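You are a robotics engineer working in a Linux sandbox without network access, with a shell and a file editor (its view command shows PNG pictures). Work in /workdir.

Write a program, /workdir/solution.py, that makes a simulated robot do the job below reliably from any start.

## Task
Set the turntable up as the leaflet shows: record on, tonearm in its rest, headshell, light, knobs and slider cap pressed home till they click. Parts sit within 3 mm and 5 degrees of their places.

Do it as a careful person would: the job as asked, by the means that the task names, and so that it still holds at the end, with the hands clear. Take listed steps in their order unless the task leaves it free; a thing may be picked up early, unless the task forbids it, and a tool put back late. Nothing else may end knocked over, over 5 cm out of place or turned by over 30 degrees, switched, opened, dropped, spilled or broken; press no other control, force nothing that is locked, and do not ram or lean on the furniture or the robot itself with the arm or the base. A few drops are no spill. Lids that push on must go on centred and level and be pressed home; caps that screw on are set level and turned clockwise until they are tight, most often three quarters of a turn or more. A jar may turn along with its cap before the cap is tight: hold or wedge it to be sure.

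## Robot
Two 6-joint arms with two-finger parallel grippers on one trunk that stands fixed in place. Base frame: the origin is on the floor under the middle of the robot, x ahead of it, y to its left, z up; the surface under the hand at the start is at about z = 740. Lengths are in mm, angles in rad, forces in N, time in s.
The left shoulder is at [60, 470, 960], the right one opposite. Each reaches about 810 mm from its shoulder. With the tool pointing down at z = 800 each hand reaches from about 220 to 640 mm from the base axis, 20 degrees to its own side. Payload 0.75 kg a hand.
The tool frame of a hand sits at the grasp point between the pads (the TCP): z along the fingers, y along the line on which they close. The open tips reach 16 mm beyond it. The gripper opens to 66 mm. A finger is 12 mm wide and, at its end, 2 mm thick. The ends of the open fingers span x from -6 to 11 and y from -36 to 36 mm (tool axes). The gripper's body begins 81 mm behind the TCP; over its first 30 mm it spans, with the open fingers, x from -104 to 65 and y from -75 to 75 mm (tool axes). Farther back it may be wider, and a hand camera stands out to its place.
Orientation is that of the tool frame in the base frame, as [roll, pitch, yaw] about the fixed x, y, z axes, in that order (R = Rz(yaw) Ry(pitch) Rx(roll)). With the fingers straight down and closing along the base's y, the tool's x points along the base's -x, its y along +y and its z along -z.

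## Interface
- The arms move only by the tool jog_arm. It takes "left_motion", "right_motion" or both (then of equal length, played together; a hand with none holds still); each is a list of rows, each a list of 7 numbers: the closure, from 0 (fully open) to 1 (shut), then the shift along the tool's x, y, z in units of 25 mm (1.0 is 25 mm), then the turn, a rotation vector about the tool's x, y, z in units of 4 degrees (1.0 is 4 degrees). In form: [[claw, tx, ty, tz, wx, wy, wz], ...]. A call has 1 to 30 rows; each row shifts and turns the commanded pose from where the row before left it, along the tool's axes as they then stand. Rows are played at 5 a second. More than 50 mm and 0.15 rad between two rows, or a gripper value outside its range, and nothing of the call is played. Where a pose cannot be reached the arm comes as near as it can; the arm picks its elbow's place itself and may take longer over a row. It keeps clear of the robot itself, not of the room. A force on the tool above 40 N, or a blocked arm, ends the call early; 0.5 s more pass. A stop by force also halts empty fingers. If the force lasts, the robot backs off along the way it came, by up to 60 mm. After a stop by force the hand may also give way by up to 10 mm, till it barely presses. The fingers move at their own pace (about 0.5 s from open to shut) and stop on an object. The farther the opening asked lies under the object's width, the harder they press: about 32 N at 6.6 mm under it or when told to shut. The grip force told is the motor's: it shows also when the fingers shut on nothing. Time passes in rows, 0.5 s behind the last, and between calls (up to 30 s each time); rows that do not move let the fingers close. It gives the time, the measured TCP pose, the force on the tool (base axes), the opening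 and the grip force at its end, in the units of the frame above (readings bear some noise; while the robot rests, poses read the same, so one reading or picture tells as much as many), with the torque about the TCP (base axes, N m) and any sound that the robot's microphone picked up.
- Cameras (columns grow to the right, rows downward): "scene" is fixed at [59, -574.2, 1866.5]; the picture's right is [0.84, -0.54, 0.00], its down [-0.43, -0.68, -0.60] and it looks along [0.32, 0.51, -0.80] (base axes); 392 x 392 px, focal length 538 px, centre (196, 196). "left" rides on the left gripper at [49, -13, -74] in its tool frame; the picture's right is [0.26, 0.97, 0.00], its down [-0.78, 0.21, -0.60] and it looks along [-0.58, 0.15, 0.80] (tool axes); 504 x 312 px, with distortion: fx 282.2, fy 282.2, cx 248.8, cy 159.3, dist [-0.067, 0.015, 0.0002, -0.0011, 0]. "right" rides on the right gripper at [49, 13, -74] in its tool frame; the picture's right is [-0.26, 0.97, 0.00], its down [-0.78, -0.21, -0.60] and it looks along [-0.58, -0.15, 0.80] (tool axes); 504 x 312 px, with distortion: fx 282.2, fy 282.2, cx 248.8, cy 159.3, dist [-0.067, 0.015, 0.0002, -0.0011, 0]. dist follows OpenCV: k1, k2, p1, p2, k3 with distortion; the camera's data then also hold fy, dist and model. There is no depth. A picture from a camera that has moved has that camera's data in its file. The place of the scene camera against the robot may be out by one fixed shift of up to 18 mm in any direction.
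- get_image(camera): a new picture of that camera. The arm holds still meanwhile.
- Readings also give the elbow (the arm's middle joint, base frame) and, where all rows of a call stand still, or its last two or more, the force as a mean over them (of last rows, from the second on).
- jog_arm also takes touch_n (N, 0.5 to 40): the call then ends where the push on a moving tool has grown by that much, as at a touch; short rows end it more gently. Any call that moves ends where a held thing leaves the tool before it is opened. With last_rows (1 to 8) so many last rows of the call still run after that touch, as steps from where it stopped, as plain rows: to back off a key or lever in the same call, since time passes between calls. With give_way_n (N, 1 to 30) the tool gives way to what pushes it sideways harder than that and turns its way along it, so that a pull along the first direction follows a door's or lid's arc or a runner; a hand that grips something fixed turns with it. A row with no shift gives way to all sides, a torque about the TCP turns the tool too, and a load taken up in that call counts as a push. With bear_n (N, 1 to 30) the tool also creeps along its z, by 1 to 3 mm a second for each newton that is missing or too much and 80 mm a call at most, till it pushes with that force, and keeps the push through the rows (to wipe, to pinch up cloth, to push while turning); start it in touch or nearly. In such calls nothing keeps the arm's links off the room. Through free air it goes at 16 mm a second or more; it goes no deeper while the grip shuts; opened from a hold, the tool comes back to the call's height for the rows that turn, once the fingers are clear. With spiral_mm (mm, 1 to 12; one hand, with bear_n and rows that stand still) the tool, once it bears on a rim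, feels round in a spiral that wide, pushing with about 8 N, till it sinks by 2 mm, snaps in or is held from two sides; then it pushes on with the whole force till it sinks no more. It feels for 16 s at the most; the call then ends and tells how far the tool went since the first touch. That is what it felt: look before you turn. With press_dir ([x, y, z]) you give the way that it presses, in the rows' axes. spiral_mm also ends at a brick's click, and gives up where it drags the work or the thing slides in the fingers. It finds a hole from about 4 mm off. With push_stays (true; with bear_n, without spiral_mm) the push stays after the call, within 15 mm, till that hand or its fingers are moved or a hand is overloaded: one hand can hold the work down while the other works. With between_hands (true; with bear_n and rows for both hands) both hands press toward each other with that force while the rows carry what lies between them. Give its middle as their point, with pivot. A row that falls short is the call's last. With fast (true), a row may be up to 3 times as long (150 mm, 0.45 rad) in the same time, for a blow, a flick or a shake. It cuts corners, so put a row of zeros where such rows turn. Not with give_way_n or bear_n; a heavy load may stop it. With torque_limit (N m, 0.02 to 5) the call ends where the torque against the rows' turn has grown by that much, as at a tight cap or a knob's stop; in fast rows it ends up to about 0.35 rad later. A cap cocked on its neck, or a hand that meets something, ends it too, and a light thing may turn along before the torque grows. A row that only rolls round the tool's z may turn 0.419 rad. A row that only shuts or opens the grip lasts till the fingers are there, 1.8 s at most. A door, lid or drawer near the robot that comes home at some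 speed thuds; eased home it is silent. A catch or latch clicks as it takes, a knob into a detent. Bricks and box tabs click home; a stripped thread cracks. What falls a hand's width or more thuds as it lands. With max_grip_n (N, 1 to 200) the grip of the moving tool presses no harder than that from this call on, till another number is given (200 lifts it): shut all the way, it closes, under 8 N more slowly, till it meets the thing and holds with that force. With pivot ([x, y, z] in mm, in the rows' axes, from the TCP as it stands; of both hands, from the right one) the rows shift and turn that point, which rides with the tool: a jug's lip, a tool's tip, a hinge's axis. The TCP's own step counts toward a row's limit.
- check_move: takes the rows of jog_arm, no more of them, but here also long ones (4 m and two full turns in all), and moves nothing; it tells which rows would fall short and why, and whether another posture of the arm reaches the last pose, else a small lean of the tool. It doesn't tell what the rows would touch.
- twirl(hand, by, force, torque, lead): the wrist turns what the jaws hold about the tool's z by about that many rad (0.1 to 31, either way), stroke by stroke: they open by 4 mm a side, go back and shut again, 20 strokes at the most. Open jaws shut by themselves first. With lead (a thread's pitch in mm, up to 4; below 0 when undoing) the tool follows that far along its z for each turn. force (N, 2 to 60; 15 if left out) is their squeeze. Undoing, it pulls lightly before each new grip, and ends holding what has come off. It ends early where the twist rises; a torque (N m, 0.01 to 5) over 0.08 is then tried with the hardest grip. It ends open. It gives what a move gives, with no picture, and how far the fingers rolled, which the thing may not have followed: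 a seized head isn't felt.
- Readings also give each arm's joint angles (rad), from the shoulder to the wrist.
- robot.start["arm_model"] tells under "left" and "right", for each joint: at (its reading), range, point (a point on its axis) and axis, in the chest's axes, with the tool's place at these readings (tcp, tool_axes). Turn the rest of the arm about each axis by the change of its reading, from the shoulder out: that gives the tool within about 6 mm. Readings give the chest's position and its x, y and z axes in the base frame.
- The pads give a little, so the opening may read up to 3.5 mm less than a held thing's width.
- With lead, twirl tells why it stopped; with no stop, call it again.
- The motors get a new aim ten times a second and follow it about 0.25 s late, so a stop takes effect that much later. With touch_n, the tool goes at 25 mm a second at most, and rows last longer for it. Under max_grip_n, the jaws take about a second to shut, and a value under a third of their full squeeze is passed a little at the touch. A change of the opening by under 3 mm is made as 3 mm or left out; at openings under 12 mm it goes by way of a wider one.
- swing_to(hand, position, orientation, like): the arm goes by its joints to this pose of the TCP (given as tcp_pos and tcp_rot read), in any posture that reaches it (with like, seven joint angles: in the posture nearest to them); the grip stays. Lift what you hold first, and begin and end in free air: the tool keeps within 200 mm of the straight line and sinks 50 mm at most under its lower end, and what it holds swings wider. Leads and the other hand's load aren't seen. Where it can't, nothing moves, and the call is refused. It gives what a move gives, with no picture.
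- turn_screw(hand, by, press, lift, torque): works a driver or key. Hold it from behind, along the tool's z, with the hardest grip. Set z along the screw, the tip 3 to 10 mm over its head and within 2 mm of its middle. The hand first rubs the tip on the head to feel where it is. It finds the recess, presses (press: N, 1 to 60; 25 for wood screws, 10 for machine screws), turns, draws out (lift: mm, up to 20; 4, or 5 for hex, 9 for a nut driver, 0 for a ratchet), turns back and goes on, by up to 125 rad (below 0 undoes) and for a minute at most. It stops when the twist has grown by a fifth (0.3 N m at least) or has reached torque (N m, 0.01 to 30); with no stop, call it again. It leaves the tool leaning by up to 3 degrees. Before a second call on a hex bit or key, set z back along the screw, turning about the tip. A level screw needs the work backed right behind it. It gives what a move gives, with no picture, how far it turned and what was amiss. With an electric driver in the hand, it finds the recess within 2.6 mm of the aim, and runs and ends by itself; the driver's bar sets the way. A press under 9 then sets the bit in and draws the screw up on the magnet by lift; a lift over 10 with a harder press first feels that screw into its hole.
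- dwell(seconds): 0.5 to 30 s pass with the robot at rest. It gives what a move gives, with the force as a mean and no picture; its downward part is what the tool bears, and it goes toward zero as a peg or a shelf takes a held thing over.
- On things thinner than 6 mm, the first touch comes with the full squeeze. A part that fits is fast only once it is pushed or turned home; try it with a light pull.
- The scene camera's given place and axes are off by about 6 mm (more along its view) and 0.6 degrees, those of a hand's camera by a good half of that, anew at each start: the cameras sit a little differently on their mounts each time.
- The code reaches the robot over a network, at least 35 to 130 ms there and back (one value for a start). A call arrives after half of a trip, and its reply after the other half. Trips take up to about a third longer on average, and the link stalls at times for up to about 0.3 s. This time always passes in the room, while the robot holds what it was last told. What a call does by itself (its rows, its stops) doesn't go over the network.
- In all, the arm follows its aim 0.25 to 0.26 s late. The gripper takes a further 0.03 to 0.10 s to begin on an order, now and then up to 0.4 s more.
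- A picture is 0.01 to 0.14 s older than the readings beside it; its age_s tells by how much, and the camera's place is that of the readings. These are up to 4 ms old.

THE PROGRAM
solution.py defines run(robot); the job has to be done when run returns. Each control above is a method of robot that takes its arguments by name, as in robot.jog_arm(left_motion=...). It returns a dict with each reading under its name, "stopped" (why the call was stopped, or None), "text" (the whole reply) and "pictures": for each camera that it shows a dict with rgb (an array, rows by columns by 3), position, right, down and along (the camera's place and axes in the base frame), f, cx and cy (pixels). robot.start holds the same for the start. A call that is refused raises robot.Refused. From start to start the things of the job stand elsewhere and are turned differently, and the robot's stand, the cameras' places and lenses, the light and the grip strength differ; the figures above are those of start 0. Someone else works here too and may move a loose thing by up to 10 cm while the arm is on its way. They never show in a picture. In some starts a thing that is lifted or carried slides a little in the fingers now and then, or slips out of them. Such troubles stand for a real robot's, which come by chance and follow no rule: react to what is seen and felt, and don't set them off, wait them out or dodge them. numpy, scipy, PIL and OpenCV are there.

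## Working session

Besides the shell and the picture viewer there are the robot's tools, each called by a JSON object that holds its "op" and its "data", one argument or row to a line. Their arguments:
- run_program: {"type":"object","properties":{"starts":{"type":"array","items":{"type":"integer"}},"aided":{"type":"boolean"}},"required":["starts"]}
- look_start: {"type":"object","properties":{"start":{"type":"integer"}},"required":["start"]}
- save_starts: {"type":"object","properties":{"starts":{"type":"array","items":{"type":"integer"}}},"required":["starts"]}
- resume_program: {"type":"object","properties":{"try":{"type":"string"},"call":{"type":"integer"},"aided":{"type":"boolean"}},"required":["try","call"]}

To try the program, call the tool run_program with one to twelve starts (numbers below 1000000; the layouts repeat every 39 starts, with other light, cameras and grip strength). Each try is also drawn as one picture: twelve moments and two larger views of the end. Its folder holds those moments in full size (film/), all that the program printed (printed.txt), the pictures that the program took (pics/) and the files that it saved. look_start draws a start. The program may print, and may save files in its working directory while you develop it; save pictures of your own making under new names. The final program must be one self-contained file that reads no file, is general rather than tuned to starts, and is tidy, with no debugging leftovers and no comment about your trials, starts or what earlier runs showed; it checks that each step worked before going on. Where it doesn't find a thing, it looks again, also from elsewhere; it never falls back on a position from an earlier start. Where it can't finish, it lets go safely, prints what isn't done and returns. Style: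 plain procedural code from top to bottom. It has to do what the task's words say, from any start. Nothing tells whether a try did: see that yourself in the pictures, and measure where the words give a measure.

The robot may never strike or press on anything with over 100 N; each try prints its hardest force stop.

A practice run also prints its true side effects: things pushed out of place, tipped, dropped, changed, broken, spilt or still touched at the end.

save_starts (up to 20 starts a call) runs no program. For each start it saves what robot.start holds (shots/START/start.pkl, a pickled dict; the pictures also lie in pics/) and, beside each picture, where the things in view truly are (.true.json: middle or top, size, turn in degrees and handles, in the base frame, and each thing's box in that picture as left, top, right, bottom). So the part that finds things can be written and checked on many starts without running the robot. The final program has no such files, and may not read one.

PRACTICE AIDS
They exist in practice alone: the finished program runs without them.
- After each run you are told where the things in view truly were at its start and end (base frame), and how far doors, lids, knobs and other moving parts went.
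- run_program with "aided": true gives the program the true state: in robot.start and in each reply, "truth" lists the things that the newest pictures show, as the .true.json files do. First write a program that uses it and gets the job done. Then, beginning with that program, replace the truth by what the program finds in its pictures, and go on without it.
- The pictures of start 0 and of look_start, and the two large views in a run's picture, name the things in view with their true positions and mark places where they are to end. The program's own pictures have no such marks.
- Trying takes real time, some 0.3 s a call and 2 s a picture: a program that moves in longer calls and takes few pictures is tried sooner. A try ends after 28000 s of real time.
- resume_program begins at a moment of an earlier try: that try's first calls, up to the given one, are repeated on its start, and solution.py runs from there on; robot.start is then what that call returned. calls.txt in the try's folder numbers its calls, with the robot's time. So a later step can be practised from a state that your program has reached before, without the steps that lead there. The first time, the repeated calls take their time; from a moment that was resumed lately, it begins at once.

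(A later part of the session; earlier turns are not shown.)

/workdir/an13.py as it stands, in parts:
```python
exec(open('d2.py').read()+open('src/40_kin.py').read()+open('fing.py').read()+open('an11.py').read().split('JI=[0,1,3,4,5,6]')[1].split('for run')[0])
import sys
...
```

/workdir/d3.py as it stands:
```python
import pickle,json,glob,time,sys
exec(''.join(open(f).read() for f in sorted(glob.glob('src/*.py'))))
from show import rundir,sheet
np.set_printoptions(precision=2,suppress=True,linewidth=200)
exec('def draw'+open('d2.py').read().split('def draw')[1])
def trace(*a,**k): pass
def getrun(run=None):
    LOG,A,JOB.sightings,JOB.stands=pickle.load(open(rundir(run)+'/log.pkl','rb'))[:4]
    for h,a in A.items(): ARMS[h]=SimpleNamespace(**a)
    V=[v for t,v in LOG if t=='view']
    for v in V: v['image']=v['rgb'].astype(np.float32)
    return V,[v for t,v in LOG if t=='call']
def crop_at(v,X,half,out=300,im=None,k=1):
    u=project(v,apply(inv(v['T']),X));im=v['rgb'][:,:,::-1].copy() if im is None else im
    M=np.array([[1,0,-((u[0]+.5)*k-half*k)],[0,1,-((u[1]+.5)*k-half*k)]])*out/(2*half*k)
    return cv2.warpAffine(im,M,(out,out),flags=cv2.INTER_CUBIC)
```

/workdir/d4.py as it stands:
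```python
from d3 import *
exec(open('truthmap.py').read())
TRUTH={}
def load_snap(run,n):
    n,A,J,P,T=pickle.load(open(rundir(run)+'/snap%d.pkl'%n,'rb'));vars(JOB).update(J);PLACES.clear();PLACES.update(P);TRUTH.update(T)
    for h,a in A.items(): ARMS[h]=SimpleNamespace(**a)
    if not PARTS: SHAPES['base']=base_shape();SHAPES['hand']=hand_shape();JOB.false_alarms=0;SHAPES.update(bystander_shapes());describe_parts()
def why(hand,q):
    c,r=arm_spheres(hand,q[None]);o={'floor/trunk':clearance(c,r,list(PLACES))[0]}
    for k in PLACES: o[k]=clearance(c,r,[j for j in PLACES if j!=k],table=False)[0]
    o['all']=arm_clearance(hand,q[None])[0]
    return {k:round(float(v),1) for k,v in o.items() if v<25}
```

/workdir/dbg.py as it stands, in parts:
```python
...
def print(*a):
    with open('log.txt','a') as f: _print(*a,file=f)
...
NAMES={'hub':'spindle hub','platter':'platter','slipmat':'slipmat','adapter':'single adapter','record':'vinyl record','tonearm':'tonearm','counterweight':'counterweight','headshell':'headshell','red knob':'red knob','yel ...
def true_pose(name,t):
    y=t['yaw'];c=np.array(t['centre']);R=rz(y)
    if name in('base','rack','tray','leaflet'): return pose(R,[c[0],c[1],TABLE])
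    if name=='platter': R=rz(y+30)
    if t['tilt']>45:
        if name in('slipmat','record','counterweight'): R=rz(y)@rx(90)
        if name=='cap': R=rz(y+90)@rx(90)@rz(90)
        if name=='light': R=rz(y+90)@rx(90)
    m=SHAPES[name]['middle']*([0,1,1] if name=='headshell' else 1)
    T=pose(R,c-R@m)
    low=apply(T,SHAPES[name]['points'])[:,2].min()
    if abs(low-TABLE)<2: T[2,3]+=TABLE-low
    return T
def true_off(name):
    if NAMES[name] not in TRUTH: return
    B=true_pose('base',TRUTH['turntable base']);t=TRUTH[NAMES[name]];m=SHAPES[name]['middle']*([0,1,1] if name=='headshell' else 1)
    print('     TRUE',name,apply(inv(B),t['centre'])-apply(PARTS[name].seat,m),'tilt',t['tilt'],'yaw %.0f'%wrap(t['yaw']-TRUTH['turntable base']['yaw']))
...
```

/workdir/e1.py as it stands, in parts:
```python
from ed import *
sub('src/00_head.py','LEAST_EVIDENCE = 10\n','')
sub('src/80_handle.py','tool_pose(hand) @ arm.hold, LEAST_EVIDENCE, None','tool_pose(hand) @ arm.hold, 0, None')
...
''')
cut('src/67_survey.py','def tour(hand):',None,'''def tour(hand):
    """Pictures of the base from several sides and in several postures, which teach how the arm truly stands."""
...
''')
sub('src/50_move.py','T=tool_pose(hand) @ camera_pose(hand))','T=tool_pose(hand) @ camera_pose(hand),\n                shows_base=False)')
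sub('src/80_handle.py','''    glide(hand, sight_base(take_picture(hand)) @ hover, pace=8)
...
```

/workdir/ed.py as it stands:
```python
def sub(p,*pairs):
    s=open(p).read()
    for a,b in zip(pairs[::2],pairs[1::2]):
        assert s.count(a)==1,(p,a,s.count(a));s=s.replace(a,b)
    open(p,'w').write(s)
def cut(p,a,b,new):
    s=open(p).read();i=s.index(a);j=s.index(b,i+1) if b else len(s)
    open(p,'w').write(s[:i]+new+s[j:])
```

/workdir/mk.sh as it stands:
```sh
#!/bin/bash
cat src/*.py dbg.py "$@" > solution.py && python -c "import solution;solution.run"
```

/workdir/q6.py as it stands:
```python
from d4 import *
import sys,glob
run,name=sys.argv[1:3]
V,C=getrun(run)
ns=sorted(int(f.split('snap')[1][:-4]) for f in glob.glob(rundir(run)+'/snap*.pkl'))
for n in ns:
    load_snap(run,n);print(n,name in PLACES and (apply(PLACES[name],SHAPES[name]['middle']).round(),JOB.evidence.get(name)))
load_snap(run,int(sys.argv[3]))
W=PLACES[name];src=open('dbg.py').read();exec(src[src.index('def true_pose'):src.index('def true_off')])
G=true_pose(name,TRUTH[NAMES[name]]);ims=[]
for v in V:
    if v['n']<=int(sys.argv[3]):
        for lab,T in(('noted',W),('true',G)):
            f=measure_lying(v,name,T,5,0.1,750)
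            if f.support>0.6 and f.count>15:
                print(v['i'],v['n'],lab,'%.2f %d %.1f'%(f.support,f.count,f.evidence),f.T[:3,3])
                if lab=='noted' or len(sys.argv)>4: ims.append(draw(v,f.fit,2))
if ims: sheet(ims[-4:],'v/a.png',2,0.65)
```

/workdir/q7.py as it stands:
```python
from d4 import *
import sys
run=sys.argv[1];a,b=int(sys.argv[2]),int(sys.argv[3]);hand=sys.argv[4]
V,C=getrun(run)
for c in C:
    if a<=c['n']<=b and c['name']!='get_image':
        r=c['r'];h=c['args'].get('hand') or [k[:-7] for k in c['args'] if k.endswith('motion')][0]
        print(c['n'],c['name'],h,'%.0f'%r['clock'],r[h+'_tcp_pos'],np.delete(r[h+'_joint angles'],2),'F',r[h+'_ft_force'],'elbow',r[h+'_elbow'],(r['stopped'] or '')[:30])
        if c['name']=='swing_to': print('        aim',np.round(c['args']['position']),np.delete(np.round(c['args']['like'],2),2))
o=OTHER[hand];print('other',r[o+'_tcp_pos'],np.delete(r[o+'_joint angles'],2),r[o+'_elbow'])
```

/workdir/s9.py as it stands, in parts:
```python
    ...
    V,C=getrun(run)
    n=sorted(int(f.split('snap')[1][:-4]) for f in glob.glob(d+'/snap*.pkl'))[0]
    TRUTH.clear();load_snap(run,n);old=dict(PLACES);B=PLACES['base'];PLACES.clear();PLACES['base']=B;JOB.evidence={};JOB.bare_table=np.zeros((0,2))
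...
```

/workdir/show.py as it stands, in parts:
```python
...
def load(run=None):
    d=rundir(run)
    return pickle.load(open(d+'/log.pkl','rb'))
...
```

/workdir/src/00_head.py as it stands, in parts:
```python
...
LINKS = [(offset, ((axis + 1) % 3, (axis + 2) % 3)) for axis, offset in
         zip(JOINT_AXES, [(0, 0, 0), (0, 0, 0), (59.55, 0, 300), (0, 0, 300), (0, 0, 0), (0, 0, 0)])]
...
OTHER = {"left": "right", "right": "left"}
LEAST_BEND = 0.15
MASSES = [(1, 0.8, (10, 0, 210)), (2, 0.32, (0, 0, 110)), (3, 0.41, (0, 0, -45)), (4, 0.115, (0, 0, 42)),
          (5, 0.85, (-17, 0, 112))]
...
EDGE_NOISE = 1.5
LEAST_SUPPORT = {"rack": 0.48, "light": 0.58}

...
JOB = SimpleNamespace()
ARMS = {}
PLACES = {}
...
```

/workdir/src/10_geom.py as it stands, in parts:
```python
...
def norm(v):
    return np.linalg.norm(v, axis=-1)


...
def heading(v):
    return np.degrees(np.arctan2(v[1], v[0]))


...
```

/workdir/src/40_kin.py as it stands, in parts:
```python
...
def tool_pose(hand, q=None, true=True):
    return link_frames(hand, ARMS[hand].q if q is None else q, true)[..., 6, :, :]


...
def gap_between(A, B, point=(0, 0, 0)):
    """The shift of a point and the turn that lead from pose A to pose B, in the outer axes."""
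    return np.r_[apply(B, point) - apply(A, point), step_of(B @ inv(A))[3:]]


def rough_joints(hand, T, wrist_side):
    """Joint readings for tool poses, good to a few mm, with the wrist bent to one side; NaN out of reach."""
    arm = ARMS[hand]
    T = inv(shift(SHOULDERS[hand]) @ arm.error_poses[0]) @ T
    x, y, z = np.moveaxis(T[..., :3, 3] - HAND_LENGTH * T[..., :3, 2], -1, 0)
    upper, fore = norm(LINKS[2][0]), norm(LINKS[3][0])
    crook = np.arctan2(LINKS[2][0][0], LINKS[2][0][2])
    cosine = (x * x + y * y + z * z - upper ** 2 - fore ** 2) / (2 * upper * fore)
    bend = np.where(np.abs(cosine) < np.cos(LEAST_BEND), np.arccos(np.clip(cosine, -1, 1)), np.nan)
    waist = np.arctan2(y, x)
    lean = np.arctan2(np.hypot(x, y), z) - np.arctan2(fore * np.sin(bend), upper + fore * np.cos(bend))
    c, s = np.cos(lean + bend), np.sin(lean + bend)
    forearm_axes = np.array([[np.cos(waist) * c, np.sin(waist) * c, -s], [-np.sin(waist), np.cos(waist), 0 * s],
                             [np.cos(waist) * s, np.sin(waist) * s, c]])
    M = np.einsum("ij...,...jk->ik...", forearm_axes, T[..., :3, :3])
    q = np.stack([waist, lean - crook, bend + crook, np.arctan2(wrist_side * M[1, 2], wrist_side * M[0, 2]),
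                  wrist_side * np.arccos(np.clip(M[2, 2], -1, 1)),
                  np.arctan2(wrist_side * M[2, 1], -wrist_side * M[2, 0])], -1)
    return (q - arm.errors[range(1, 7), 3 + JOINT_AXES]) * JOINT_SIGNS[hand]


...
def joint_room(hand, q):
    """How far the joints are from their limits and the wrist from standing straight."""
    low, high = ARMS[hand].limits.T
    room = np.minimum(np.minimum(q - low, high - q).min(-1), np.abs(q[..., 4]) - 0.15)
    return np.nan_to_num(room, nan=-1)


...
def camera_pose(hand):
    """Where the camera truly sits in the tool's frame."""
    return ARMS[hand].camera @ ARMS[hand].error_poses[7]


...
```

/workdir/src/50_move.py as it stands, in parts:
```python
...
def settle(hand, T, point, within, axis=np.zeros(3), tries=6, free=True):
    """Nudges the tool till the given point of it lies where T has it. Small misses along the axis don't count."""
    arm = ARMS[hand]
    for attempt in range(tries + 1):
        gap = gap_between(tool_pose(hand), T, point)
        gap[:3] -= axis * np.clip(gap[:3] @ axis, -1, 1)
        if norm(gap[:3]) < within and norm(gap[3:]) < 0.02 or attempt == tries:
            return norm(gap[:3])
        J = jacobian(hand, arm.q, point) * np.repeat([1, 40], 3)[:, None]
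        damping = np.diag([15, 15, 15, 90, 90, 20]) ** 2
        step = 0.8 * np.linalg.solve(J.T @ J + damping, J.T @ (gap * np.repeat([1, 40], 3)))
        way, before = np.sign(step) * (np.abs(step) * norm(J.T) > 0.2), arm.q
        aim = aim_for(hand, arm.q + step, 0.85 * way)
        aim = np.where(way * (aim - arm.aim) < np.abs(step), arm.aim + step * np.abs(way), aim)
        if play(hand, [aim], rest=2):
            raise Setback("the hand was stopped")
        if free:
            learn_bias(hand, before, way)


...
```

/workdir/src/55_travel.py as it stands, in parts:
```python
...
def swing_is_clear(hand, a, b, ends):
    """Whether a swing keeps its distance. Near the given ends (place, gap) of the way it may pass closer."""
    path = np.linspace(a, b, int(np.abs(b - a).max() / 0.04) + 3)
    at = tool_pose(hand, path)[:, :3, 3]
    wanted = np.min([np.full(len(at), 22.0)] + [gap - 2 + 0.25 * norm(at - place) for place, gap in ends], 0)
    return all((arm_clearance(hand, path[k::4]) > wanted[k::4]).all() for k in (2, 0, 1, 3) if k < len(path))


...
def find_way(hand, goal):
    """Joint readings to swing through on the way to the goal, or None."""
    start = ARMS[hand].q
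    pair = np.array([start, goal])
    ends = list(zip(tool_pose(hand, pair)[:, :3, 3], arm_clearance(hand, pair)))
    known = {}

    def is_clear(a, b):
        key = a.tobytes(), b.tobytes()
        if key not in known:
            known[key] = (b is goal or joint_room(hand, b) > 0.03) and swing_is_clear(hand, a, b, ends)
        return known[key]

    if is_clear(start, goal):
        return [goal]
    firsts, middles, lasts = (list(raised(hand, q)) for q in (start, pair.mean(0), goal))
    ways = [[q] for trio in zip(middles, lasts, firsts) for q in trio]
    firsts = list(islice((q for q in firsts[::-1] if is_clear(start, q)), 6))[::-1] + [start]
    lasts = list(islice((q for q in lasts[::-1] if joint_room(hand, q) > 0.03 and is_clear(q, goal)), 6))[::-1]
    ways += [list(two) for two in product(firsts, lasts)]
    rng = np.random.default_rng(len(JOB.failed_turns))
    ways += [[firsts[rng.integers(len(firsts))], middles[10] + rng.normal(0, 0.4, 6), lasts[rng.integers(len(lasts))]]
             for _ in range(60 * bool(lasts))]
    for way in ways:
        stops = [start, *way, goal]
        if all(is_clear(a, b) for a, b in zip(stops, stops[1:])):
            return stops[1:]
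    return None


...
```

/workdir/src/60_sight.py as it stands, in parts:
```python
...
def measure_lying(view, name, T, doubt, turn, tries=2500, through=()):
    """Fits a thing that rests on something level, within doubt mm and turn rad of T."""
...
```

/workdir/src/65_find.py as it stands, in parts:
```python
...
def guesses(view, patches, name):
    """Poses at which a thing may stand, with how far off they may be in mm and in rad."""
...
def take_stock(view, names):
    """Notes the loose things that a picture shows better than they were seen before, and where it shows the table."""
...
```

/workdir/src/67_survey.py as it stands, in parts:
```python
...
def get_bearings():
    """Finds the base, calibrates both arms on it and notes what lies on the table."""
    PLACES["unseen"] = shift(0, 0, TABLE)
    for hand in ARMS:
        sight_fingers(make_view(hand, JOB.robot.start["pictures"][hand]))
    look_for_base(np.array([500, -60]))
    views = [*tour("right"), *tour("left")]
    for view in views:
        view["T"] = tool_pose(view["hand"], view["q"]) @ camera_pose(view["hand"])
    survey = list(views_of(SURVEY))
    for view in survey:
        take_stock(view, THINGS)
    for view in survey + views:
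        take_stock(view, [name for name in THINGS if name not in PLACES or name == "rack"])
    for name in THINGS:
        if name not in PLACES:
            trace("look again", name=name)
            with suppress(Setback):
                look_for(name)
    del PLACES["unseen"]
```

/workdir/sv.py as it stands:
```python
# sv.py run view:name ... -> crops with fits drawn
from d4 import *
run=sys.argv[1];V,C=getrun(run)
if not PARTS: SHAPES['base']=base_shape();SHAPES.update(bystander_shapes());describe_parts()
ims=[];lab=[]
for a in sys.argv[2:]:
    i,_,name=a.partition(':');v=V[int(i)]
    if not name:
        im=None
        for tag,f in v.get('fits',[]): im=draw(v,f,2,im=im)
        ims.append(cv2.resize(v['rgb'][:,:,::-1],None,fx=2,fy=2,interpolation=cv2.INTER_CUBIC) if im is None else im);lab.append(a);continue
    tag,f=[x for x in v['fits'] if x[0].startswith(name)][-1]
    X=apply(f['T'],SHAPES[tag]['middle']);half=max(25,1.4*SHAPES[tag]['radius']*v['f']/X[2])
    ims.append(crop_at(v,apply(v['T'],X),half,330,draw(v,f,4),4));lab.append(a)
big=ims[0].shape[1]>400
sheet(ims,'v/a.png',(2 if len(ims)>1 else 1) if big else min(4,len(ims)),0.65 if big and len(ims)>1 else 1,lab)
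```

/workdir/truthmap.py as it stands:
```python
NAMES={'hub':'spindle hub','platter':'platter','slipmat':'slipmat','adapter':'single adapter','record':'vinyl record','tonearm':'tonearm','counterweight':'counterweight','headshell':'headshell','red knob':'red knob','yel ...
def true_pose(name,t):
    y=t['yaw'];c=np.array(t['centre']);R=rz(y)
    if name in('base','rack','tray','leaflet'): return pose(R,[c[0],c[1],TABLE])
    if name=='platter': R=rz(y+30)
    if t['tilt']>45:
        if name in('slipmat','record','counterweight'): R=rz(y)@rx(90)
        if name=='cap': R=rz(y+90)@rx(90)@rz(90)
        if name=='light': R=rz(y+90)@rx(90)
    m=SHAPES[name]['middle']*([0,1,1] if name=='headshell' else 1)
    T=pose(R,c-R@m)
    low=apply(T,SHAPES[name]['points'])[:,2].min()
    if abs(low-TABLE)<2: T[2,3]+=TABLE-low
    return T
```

```bash
cd /workdir; python q7.py 43_209 790 802 right 2>&1 | cut -c1-200; python q6.py 43_209 light 778 2>&1 | tail -12; python sv.py 43_209 131 132; python - <<'E'
from d4 import *
V,C=getrun('43_209');load_snap('43_209',778)
for k in ('light','tray','rack','leaflet','base'): print(k,PLACES[k][:3,3],heading(PLACES[k][:3,0]),TRUTH[NAMES[k]]['centre'],TRUTH[NAMES[k]]['yaw'])
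E
```

```text
790 swing_to right 1352 [409.5, -396.5, 795.2] [ 0.58  0.45  2.16 -1.03  0.88 -0.74] F [-1.3, -0.3, -2.6] elbow [214.0, -368.1, 1204.1] 
        aim [ 417. -393.  804.] [ 0.58  0.43  2.15 -1.02  0.88 -0.73]
791 jog_arm right 1353 [409.6, -396.2, 795.3] [ 0.58  0.45  2.16 -1.02  0.88 -0.74] F [-1.4, 1.0, -3.7] elbow [214.0, -368.1, 1204.1] 
793 jog_arm right 1356 [418.2, -412.5, 769.7] [ 0.53  0.52  2.17 -1.15  0.8  -0.67] F [1.0, 0.4, 1.3] elbow [233.2, -369.0, 1191.0] 
794 jog_arm right 1357 [424.4, -416.9, 761.4] [ 0.51  0.55  2.16 -1.18  0.79 -0.65] F [-11.0, -0.2, 11.2] elbow [242.1, -368.9, 1184.0] 
795 jog_arm right 1359 [424.9, -416.8, 761.3] [ 0.51  0.55  2.16 -1.19  0.79 -0.65] F [-11.3, 3.4, 15.2] elbow [242.0, -367.9, 1184.0] 
796 jog_arm right 1360 [425.6, -416.4, 761.3] [ 0.51  0.55  2.16 -1.19  0.79 -0.64] F [-13.6, 4.6, 21.9] elbow [242.0, -367.9, 1184.0] 
797 jog_arm right 1361 [425.8, -416.3, 761.3] [ 0.51  0.56  2.15 -1.19  0.79 -0.65] F [-17.5, 2.9, 25.4] elbow [241.8, -368.2, 1182.9] 
798 jog_arm right 1362 [425.8, -416.3, 761.2] [ 0.51  0.56  2.15 -1.19  0.79 -0.64] F [-18.4, 8.7, 29.4] elbow [241.8, -368.2, 1182.9] 
799 jog_arm right 1363 [425.7, -416.4, 761.4] [ 0.51  0.56  2.15 -1.19  0.79 -0.64] F [-12.2, 11.1, 31.8] elbow [241.8, -368.2, 1182.9] 
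800 jog_arm right 1364 [425.5, -416.3, 761.6] [ 0.51  0.56  2.15 -1.2   0.79 -0.63] F [-1.5, 1.0, 3.2] elbow [241.9, -367.1, 1183.1] stopped in row 3 (right hand):
801 jog_arm right 1366 [425.4, -416.3, 761.6] [ 0.51  0.56  2.16 -1.2   0.79 -0.63] F [-0.3, 3.1, 3.3] elbow [241.9, -367.1, 1183.1] 
802 jog_arm right 1369 [409.6, -402.1, 791.8] [ 0.56  0.44  2.19 -1.07  0.84 -0.73] F [3.4, 1.4, -5.1] elbow [214.1, -372.0, 1205.0] 
other [325.5, 497.5, 1181.5] [-0.1  -0.56  1.75  0.    1.45  0.59] [-47.3, 458.8, 1246.0]
69 347 noted 0.90 103 51.3 [ 436.78 -440.49  747.24]
69 347 true 0.93 104 54.8 [ 436.72 -440.31  747.41]
105 626 noted 0.96 63 35.5 [ 435.43 -441.59  747.26]
105 626 true 0.97 63 36.1 [ 435.38 -441.42  747.5 ]
117 711 noted 0.91 93 47.4 [ 436.27 -442.58  746.79]
117 711 true 0.90 92 45.7 [ 436.2  -442.31  747.15]
118 714 noted 0.91 111 56.3 [ 432.82 -441.35  745.27]
118 714 true 0.92 111 58.1 [ 432.7  -441.51  745.5 ]
119 720 noted 0.88 107 51.3 [ 437.06 -442.5   745.75]
119 720 true 0.88 105 50.1 [ 436.73 -442.32  746.2 ]
120 728 noted 0.83 75 31.9 [ 435.92 -442.42  746.34]
120 728 true 0.86 80 36.9 [ 435.51 -442.24  746.83]
light [ 437.16 -441.09  746.32] 147.81593355179857 [420.0, -433.0, 747.0] 123.0
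tray [ 475.26 -316.81  739.86] -87.84963763627687 [465.0, -323.0, 750.0] -88.0
rack [582.48 247.27 740.37] 97.87658333346901 [581.0, 240.0, 760.0] -84.0
leaflet [ 729.86 -128.34  739.99] -89.20052260889948 [723.0, -138.0, 873.0] -90.0
base [447.24 -12.33 740.  ] 95.01956261723728 [445.0, -16.0, 780.0] 94.0
```

View /workdir/v/a.png

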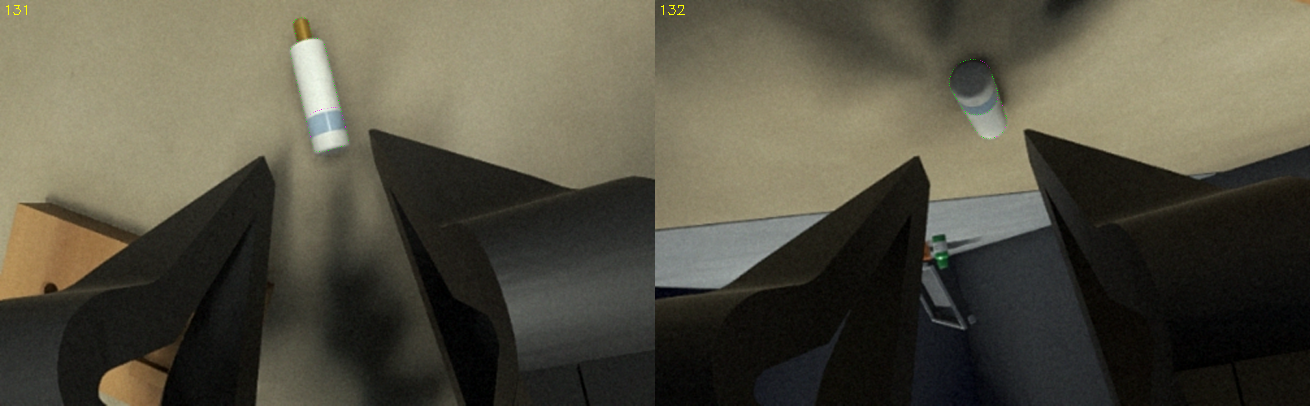

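```bash
cd /workdir; python - <<'E'
from ed import *
sub('src/50_move.py','''    """Nudges the tool till the given point of it lies where T has it. Small misses along the axis don't count."""
    arm = ARMS[hand]
    for attempt in range(tries + 1):
        gap = gap_between(tool_pose(hand), T, point)
        gap[:3] -= axis * np.clip(gap[:3] @ axis, -1, 1)
        if norm(gap[:3]) < within and norm(gap[3:]) < 0.02 or attempt == tries:
            return norm(gap[:3])
''','''    """Nudges the tool till the given point of it lies where T has it. Small misses along the axis don't count."""
    arm, miss, in_vain = ARMS[hand], np.inf, 0
    for _ in range(tries):
        gap = gap_between(tool_pose(hand), T, point)
        gap[:3] -= axis * np.clip(gap[:3] @ axis, -1, 1)
        in_vain, miss = in_vain + norm(gap[:3]) * (norm(gap[:3]) > max(0.85 * miss, 2)), norm(gap[:3])
        if miss < within and norm(gap[3:]) < 0.02 or free and in_vain > 7:
            return
''')
sub('src/00_head.py','LEAST_BEND = 0.15\n','ELBOW_CROOK, LEAST_BEND = np.arctan2(59.55, 300), 0.15\n')
sub('src/40_kin.py','''    crook = np.arctan2(LINKS[2][0][0], LINKS[2][0][2])
''','','lean - crook, bend + crook, np.arctan2(wrist_side * M[1, 2], wrist_side * M[0, 2]),\n','lean - ELBOW_CROOK, bend + ELBOW_CROOK,\n                  np.arctan2(wrist_side * M[1, 2], wrist_side * M[0, 2]),\n')
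sub('src/55_travel.py','''    def is_clear(a, b):
        key = a.tobytes(), b.tobytes()
        if key not in known:
            known[key] = (b is goal or joint_room(hand, b) > 0.03) and swing_is_clear(hand, a, b, ends)
''','''    def is_usable(q):
        return q is goal or q is start or joint_room(hand, q) > 0.03 and q[2] > ELBOW_CROOK + LEAST_BEND + 0.05

    def is_clear(a, b):
        key = a.tobytes(), b.tobytes()
        if key not in known:
            known[key] = is_usable(a) and is_usable(b) and swing_is_clear(hand, a, b, ends)
''','if joint_room(hand, q) > 0.03 and is_clear(q, goal)','if is_clear(q, goal)')
E
grep -n "settle(" src/*.py | grep -v "^src/50" | grep -E "=\s*settle|if settle"; ./mk.sh; grep -n -A14 "def bystander_shapes" src/*.py | cut -c1-170
python - <<'E'
import json,glob,numpy as np
o=[]
for s in range(39):
    T={}
    for f in glob.glob(f'shots/{s}/*.true.json')+glob.glob(f'shots/{s}/pics/*.true.json'):
        d=json.load(open(f)); d=d if isinstance(d,list) else d.get('things',d)
        for t in d: T[t['name']]=t
    if 'leaflet' in T and 'turntable base' in T:
        L,B=T['leaflet'],T['turntable base'];o.append((s,L['centre'][0],L['centre'][1],L['yaw'],L['centre'][0]-B['centre'][0],L['centre'][1]-B['centre'][1]))
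print(np.array(o).astype(int).tolist())
E
```

```text
src/25_base.py:64:def bystander_shapes():
src/25_base.py-65-    """The things that stay where they are."""
src/25_base.py-66-    rack = [block((-70, -55, 0), (70, 55, 8), "wood")]
src/25_base.py-67-    rack += [block((-70, y - 3, 8), (70, y + 3, 40), "wood") for y in (-35, -23, 23, 35)]
src/25_base.py-68-    tray = [block((-30, -55, 0), (30, 55, 16), "wood"), printed_circle(3.5, 16, "dark", shift(0, 30, 0))]
src/25_base.py-69-    tray += [block((x, -37, 16), (x + 5.7, -15, 19.5), "any", weight=0.5) for x in (-15.7, 10)]
src/25_base.py-70-    leaflet = [block((-210, 0, 0), (210, 3, 302), "light", T=shift(0, -98, 3) @ pose(rx(-29))),
src/25_base.py-71-               block((-190, 20, 0), (190, 96, 190), "any", weight=0)]
src/25_base.py-72-    unseen = [block((150, -600, 0), (900, 600, 190), "any"), block((590, -400, 0), (900, 400, 270), "any")]
src/25_base.py-73-    return {"unseen": shape(unseen), "rack": shape(rack), "tray": shape(tray, "wood", 1), "leaflet": shape(leaflet)}
src/25_base.py-74-
src/25_base.py-75-
[[14, 723, -138, -90, 254, -91], [16, 762, -12, -81, 286, 26], [22, 686, -30, -86, 244, -36], [34, 712, -54, -97, 303, -71]]
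```

```bash
cd /workdir; cat > s10.py <<'E'
from d4 import *
import sys,glob,time
src=open('dbg.py').read();exec(src[src.index('def true_pose'):src.index('def true_off')])
import d4
for d in sys.argv[1:]:
    run=str(int(d.split('/')[1][:3]))+'_'+d.split('start')[1]
    V,C=getrun(run)
    n=sorted(int(f.split('snap')[1][:-4]) for f in glob.glob(d+'/snap*.pkl'))[0]
    TRUTH.clear();load_snap(run,n);old=dict(PLACES);B=PLACES['base'];PLACES.clear();PLACES['base']=B;JOB.evidence={}
    V=[v for v in V if v['n']<=n and v['i']>1]
    k=max(i for i,v in enumerate(V[:16]) if any(t=='base' for t,_ in v['fits']))+1
    views,survey=V[1:k],[v for v in V[k:] if not v['fits']]
    for view in views: view["T"] = tool_pose(view["hand"], view["q"]) @ camera_pose(view["hand"])
    if 'leaflet' not in TRUTH: print(run,'no truth');continue
    L=true_pose('leaflet',TRUTH['leaflet']);print(run,'true',L[:2,3],heading(L[:3,0]),'rel',(L-B)[:2,3],'noted',old['leaflet'][:2,3],heading(old['leaflet'][:3,0]))
    if len(sys.argv)>4: continue
    for v in survey+views:
        f=measure_lying(v,'leaflet',L,8,0.03,1500)
        if f.count<10: continue
        o=['%d: true s%.2f n%d e%.0f'%(v['i'],f.support,f.count,f.evidence)]
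        for T,doubt,turn in guesses(v,{},'leaflet'):
            f=measure_lying(v,'leaflet',T,doubt,turn,int(150*doubt));o.append('| %s s%.2f n%d e%.0f'%((f.T-L)[:2,3].round(),f.support,f.count,f.evidence))
        print(*o)
E
python s10.py runs/042_start204 runs/043_start152; python s10.py runs/04[23]_start* 2>&1 | cut -c1-150
```

```text
42_204 true [724.  25.] -81.0 rel [285.58  10.98] noted [726.49  16.2 ] -81.88997293017144
18: true s0.80 n44 e17 | [ -46. -124.] s0.00 n0 e0 | [  2. -12.] s0.80 n44 e17 | [-42.  38.] s0.09 n67 e-21
19: true s1.00 n31 e19 | [ 51. -43.] s0.74 n46 e16 | [ 6. -9.] s1.00 n31 e19 | [ 51. -33.] s0.38 n47 e-1
20: true s1.00 n57 e34 | [ -64. -111.] s0.71 n61 e19 | [-70.  -9.] s0.74 n77 e26 | [-75.  75.] s0.61 n89 e19
21: true s0.88 n112 e54 | [ 56. -96.] s0.47 n99 e7 | [-66. -30.] s0.41 n100 e1 | [-71.  47.] s0.48 n82 e6
22: true s1.00 n16 e10 | [ -58. -107.] s0.07 n74 e-24 | [-61.  -8.] s0.16 n56 e-13 | [-70.  95.] s0.73 n26 e9
28: true s0.99 n60 e36 | [ -61. -114.] s0.33 n107 e-8 | [-69.  10.] s0.49 n85 e8 | [-75. 109.] s0.52 n67 e8
3: true s1.00 n87 e52 | [ 16. -91.] s0.35 n96 e-4 | [ 4. -7.] s1.00 n87 e52 | [-7. 75.] s0.57 n100 e17
4: true s1.00 n66 e40 | [-55. -66.] s0.82 n71 e30 | [ 4. -6.] s1.00 n66 e40 | [-65.  99.] s0.60 n106 e21
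5: true s1.00 n75 e45 | [ 17. -88.] s0.58 n86 e16 | [  5. -11.] s1.00 n75 e45 | [-15. 129.] s0.73 n55 e18
6: true s1.00 n71 e43 | [ 17. -98.] s0.60 n87 e17 | [  4. -10.] s1.00 n72 e43 | [-56.  59.] s0.51 n65 e7
7: true s0.95 n20 e11 | [  17. -111.] s1.00 n21 e13 | [  3. -11.] s1.00 n21 e13 | [-6. 95.] s0.00 n10 e-4
8: true s1.00 n13 e8 | [  17. -111.] s1.00 n13 e8 | [-69.  -9.] s0.44 n20 e1 | [-73.  89.] s0.00 n12 e0
9: true s1.00 n82 e49 | [ 18. -98.] s0.53 n101 e13 | [  5. -11.] s1.00 n83 e50 | [-43.  18.] s0.76 n85 e31
10: true s1.00 n79 e47 | [ 14. -74.] s0.56 n89 e14 | [  5. -10.] s1.00 n79 e47 | [-14. 129.] s0.60 n68 e14
11: true s1.00 n28 e17 | [  18. -111.] s1.00 n29 e17 | [-70.  21.] s0.00 n0 e0 | [-16. 128.] s0.84 n41 e18
12: true s1.00 n51 e31 | [-65. -88.] s0.00 n0 e0 | [  3. -10.] s1.00 n51 e30 | [-71.  28.] s0.61 n46 e10
13: true s1.00 n13 e8 | [ -57. -105.] s0.00 n29 e0 | [-62. -11.] s1.00 n26 e16 | [-68.  89.] s1.00 n27 e16
43_152 true [874.  11.] -81.0 rel [308.97 -44.38] noted [876.78  55.48] -81.02484132049172
13: true s0.42 n12 e0 | [-29. -56.] s0.00 n0 e0 | [-70.  -8.] s0.67 n24 e6 | [-72. 144.] s0.29 n40 e-5
14: true s1.00 n61 e37 | [-65.  26.] s0.26 n82 e-11 | [-93.  15.] s0.66 n83 e22 | [-94. 108.] s0.55 n76 e11
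16: true s0.99 n76 e45 | [-95. -25.] s0.56 n102 e16 | [-94.  61.] s0.54 n105 e15 | [-94.  89.] s0.58 n101 e19
17: true s1.00 n19 e11 | [-75. -46.] s0.00 n0 e0 | [ 3. 44.] s1.00 n19 e11 | [-13. 144.] s1.00 n19 e11
23: true s1.00 n20 e12 | [-93. -54.] s0.24 n58 e-9 | [-89.  65.] s0.32 n53 e-4 | [-12. 137.] s0.94 n18 e10
3: true s1.00 n80 e48 | [-45. -35.] s0.43 n83 e3 | [10.  2.] s1.00 n80 e48 | [-12. 137.] s0.45 n136 e7
4: true s1.00 n67 e40 | [10. -3.] s1.00 n67 e40 | [-1. 67.] s0.67 n79 e22 | [-73. 137.] s0.36 n73 e-3
5: true s1.00 n23 e14 | [-85. -12.] s0.00 n0 e0 | [ 1. 45.] s0.82 n21 e9 | [-28. 145.] s0.00 n10 e-4
6: true s1.00 n19 e11 | [-84. -46.] s0.00 n0 e0 | [ 2. 44.] s1.00 n18 e11 | [-80. 159.] s0.78 n27 e10
7: true s1.00 n92 e55 | [ 8. -1.] s1.00 n92 e55 | [ 8. -1.] s1.00 n92 e55 | [ 4. 37.] s0.53 n85 e11
42_127 true [798. -34.] -87.0 rel [ 256.58 -103.67] noted [802.33 -27.98] -86.81975397216905
42_131 true [ 723. -138.] -90.0 rel [250.25 -97.46] noted [ 730.21 -128.16] -89.15203200452035
42_138 true [747. -13.] -87.0 rel [247.17 -32.08] noted [748.52 -15.04] -87.89400035877311
42_141 true [ 816. -128.] -86.0 rel [286.18 -92.41] noted [ 824.2  -122.83] -85.62677945933203
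42_142 true [752.  25.] -91.0 rel [307.21 -25.41] noted [749.54  20.39] -91.8737212288102
42_152 true [874.  11.] -81.0 rel [309.3  -44.45] noted [880.59   8.54] -81.28116572993974
42_200 true [811. -92.] -94.0 rel [ 255.2  -113.41] noted [815.75 -96.67] -94.73367136052312
42_201 true [798.  29.] -88.0 rel [263.91  61.36] noted [796.54  31.23] -87.99644317251582
42_202 true [774.   6.] -86.0 rel [293.63  84.68] noted [781.23   9.28] -86.2010053189646
42_203 true [754.  58.] -88.0 rel [255.15  27.05] noted [759.32  68.51] -86.9449844823131
42_204 true [724.  25.] -81.0 rel [285.58  10.98] noted [726.49  16.2 ] -81.88997293017144
42_205 true [798. -34.] -87.0 rel [ 257.02 -103.85] noted [801.55 -27.84] -87.23882887574044
43_127 true [798. -34.] -87.0 rel [ 257.04 -103.25] noted [801.71 -28.3 ] -86.7920772264359
43_152 true [874.  11.] -81.0 rel [308.97 -44.38] noted [876.78  55.48] -81.02484132049172
43_206 true [837.  95.] -98.0 rel [302.32 -46.02] noted [837.74 105.24] -97.72181865404762
43_207 true [714. -14.] -96.00000000000001 rel [303.75  61.95] noted [721.4  -17.08] -95.88377099493063
43_208 true [704.  14.] -91.0 rel [284.59  49.19] noted [711.83   3.21] -91.87848705716581
43_209 true [ 723. -138.] -90.0 rel [250.28 -97.64] noted [ 729.86 -128.34] -89.20052260889948
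43_210 true [819. -65.] -91.0 rel [275.78 -46.2 ] noted [827.8  -51.07] -90.01865585384112
43_211 true [762. -12.] -81.0 rel [283.09  23.45] noted [766.8  -7.4] -80.96901849511876
43_212 true [ 693. -143.] -87.0 rel [251.07 -63.98] noted [ 692.95 -144.53] -87.45363423430712
43_213 true [713.  55.] -95.0 rel [269.48 -63.09] noted [718.27  47.48] -95.35215814512405
43_214 true [690.  -8.] -84.0 rel [267.41   0.36] noted [699.3    7.09] -82.54287004129182
43_215 true [719. -11.] -98.0 rel [ 302.07 -138.18] noted [633.04 108.19] -89.02713289907241
```

```bash
cd /workdir; python - <<'E'
from ed import *
sub('src/00_head.py','LEAST_SUPPORT = {"rack": 0.48, "light": 0.58}','LEAST_SUPPORT = {"rack": 0.48, "light": 0.58, "leaflet": 0.86}')
sub('src/67_survey.py','if name not in PLACES or name == "rack"]','if name not in PLACES or name in ("rack", "leaflet")]')
E
./mk.sh; cat > s11.py <<'E'
exec(open('s10.py').read().split("    if len(sys.argv)>4")[0].replace(";print(run,'true'",";0 and print(run,'true'")+"""
    JOB.bare_table=np.zeros((0,2));PLACES.update({k:v for k,v in old.items() if k!='leaflet'})
    for v in survey+views: take_stock(v,['leaflet']);v.pop('slopes',None)
    print(run,((PLACES['leaflet']-L)[:2,3].round(),round(JOB.evidence['leaflet'])) if 'leaflet' in PLACES else None,flush=True)
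""")
E
python s11.py runs/042_start* > /tmp/a.txt 2>&1 & python s11.py runs/043_start* > /tmp/b.txt 2>&1; wait; cat /tmp/a.txt /tmp/b.txt | paste - - - 
```

```text
42_127 (array([6., 7.]), 60)	42_131 (array([9., 8.]), 80)	42_138 (array([ 1., -3.]), 65)
42_141 (array([9., 7.]), 52)	42_142 (array([-2., -5.]), 64)	42_152 (array([ 8., -2.]), 55)
42_200 (array([ 5., -4.]), 62)	42_201 (array([-1.,  3.]), 80)	42_202 (array([7., 3.]), 62)
42_203 (array([ 4., 10.]), 54)	42_204 (array([ 4., -7.]), 52)	42_205 (array([3., 7.]), 60)
42_152 14 46s first [] []	43_127 (array([4., 6.]), 59)	43_152 (array([ 8., -1.]), 55)
43_206 (array([-2., 14.]), 60)	43_207 (array([10., -2.]), 62)	43_208 (array([ 9., -9.]), 55)
43_209 (array([9., 8.]), 79)	43_210 (array([ 6., 17.]), 54)	43_211 (array([5., 5.]), 59)
43_212 (array([-0., -2.]), 56)	43_213 (array([ 6., -7.]), 67)	43_214 (array([12., 12.]), 57)
43_215 (array([ 3., -1.]), 52)	43_215 14 54s first [] ['WRONG leaflet 148 ev 33']	
```

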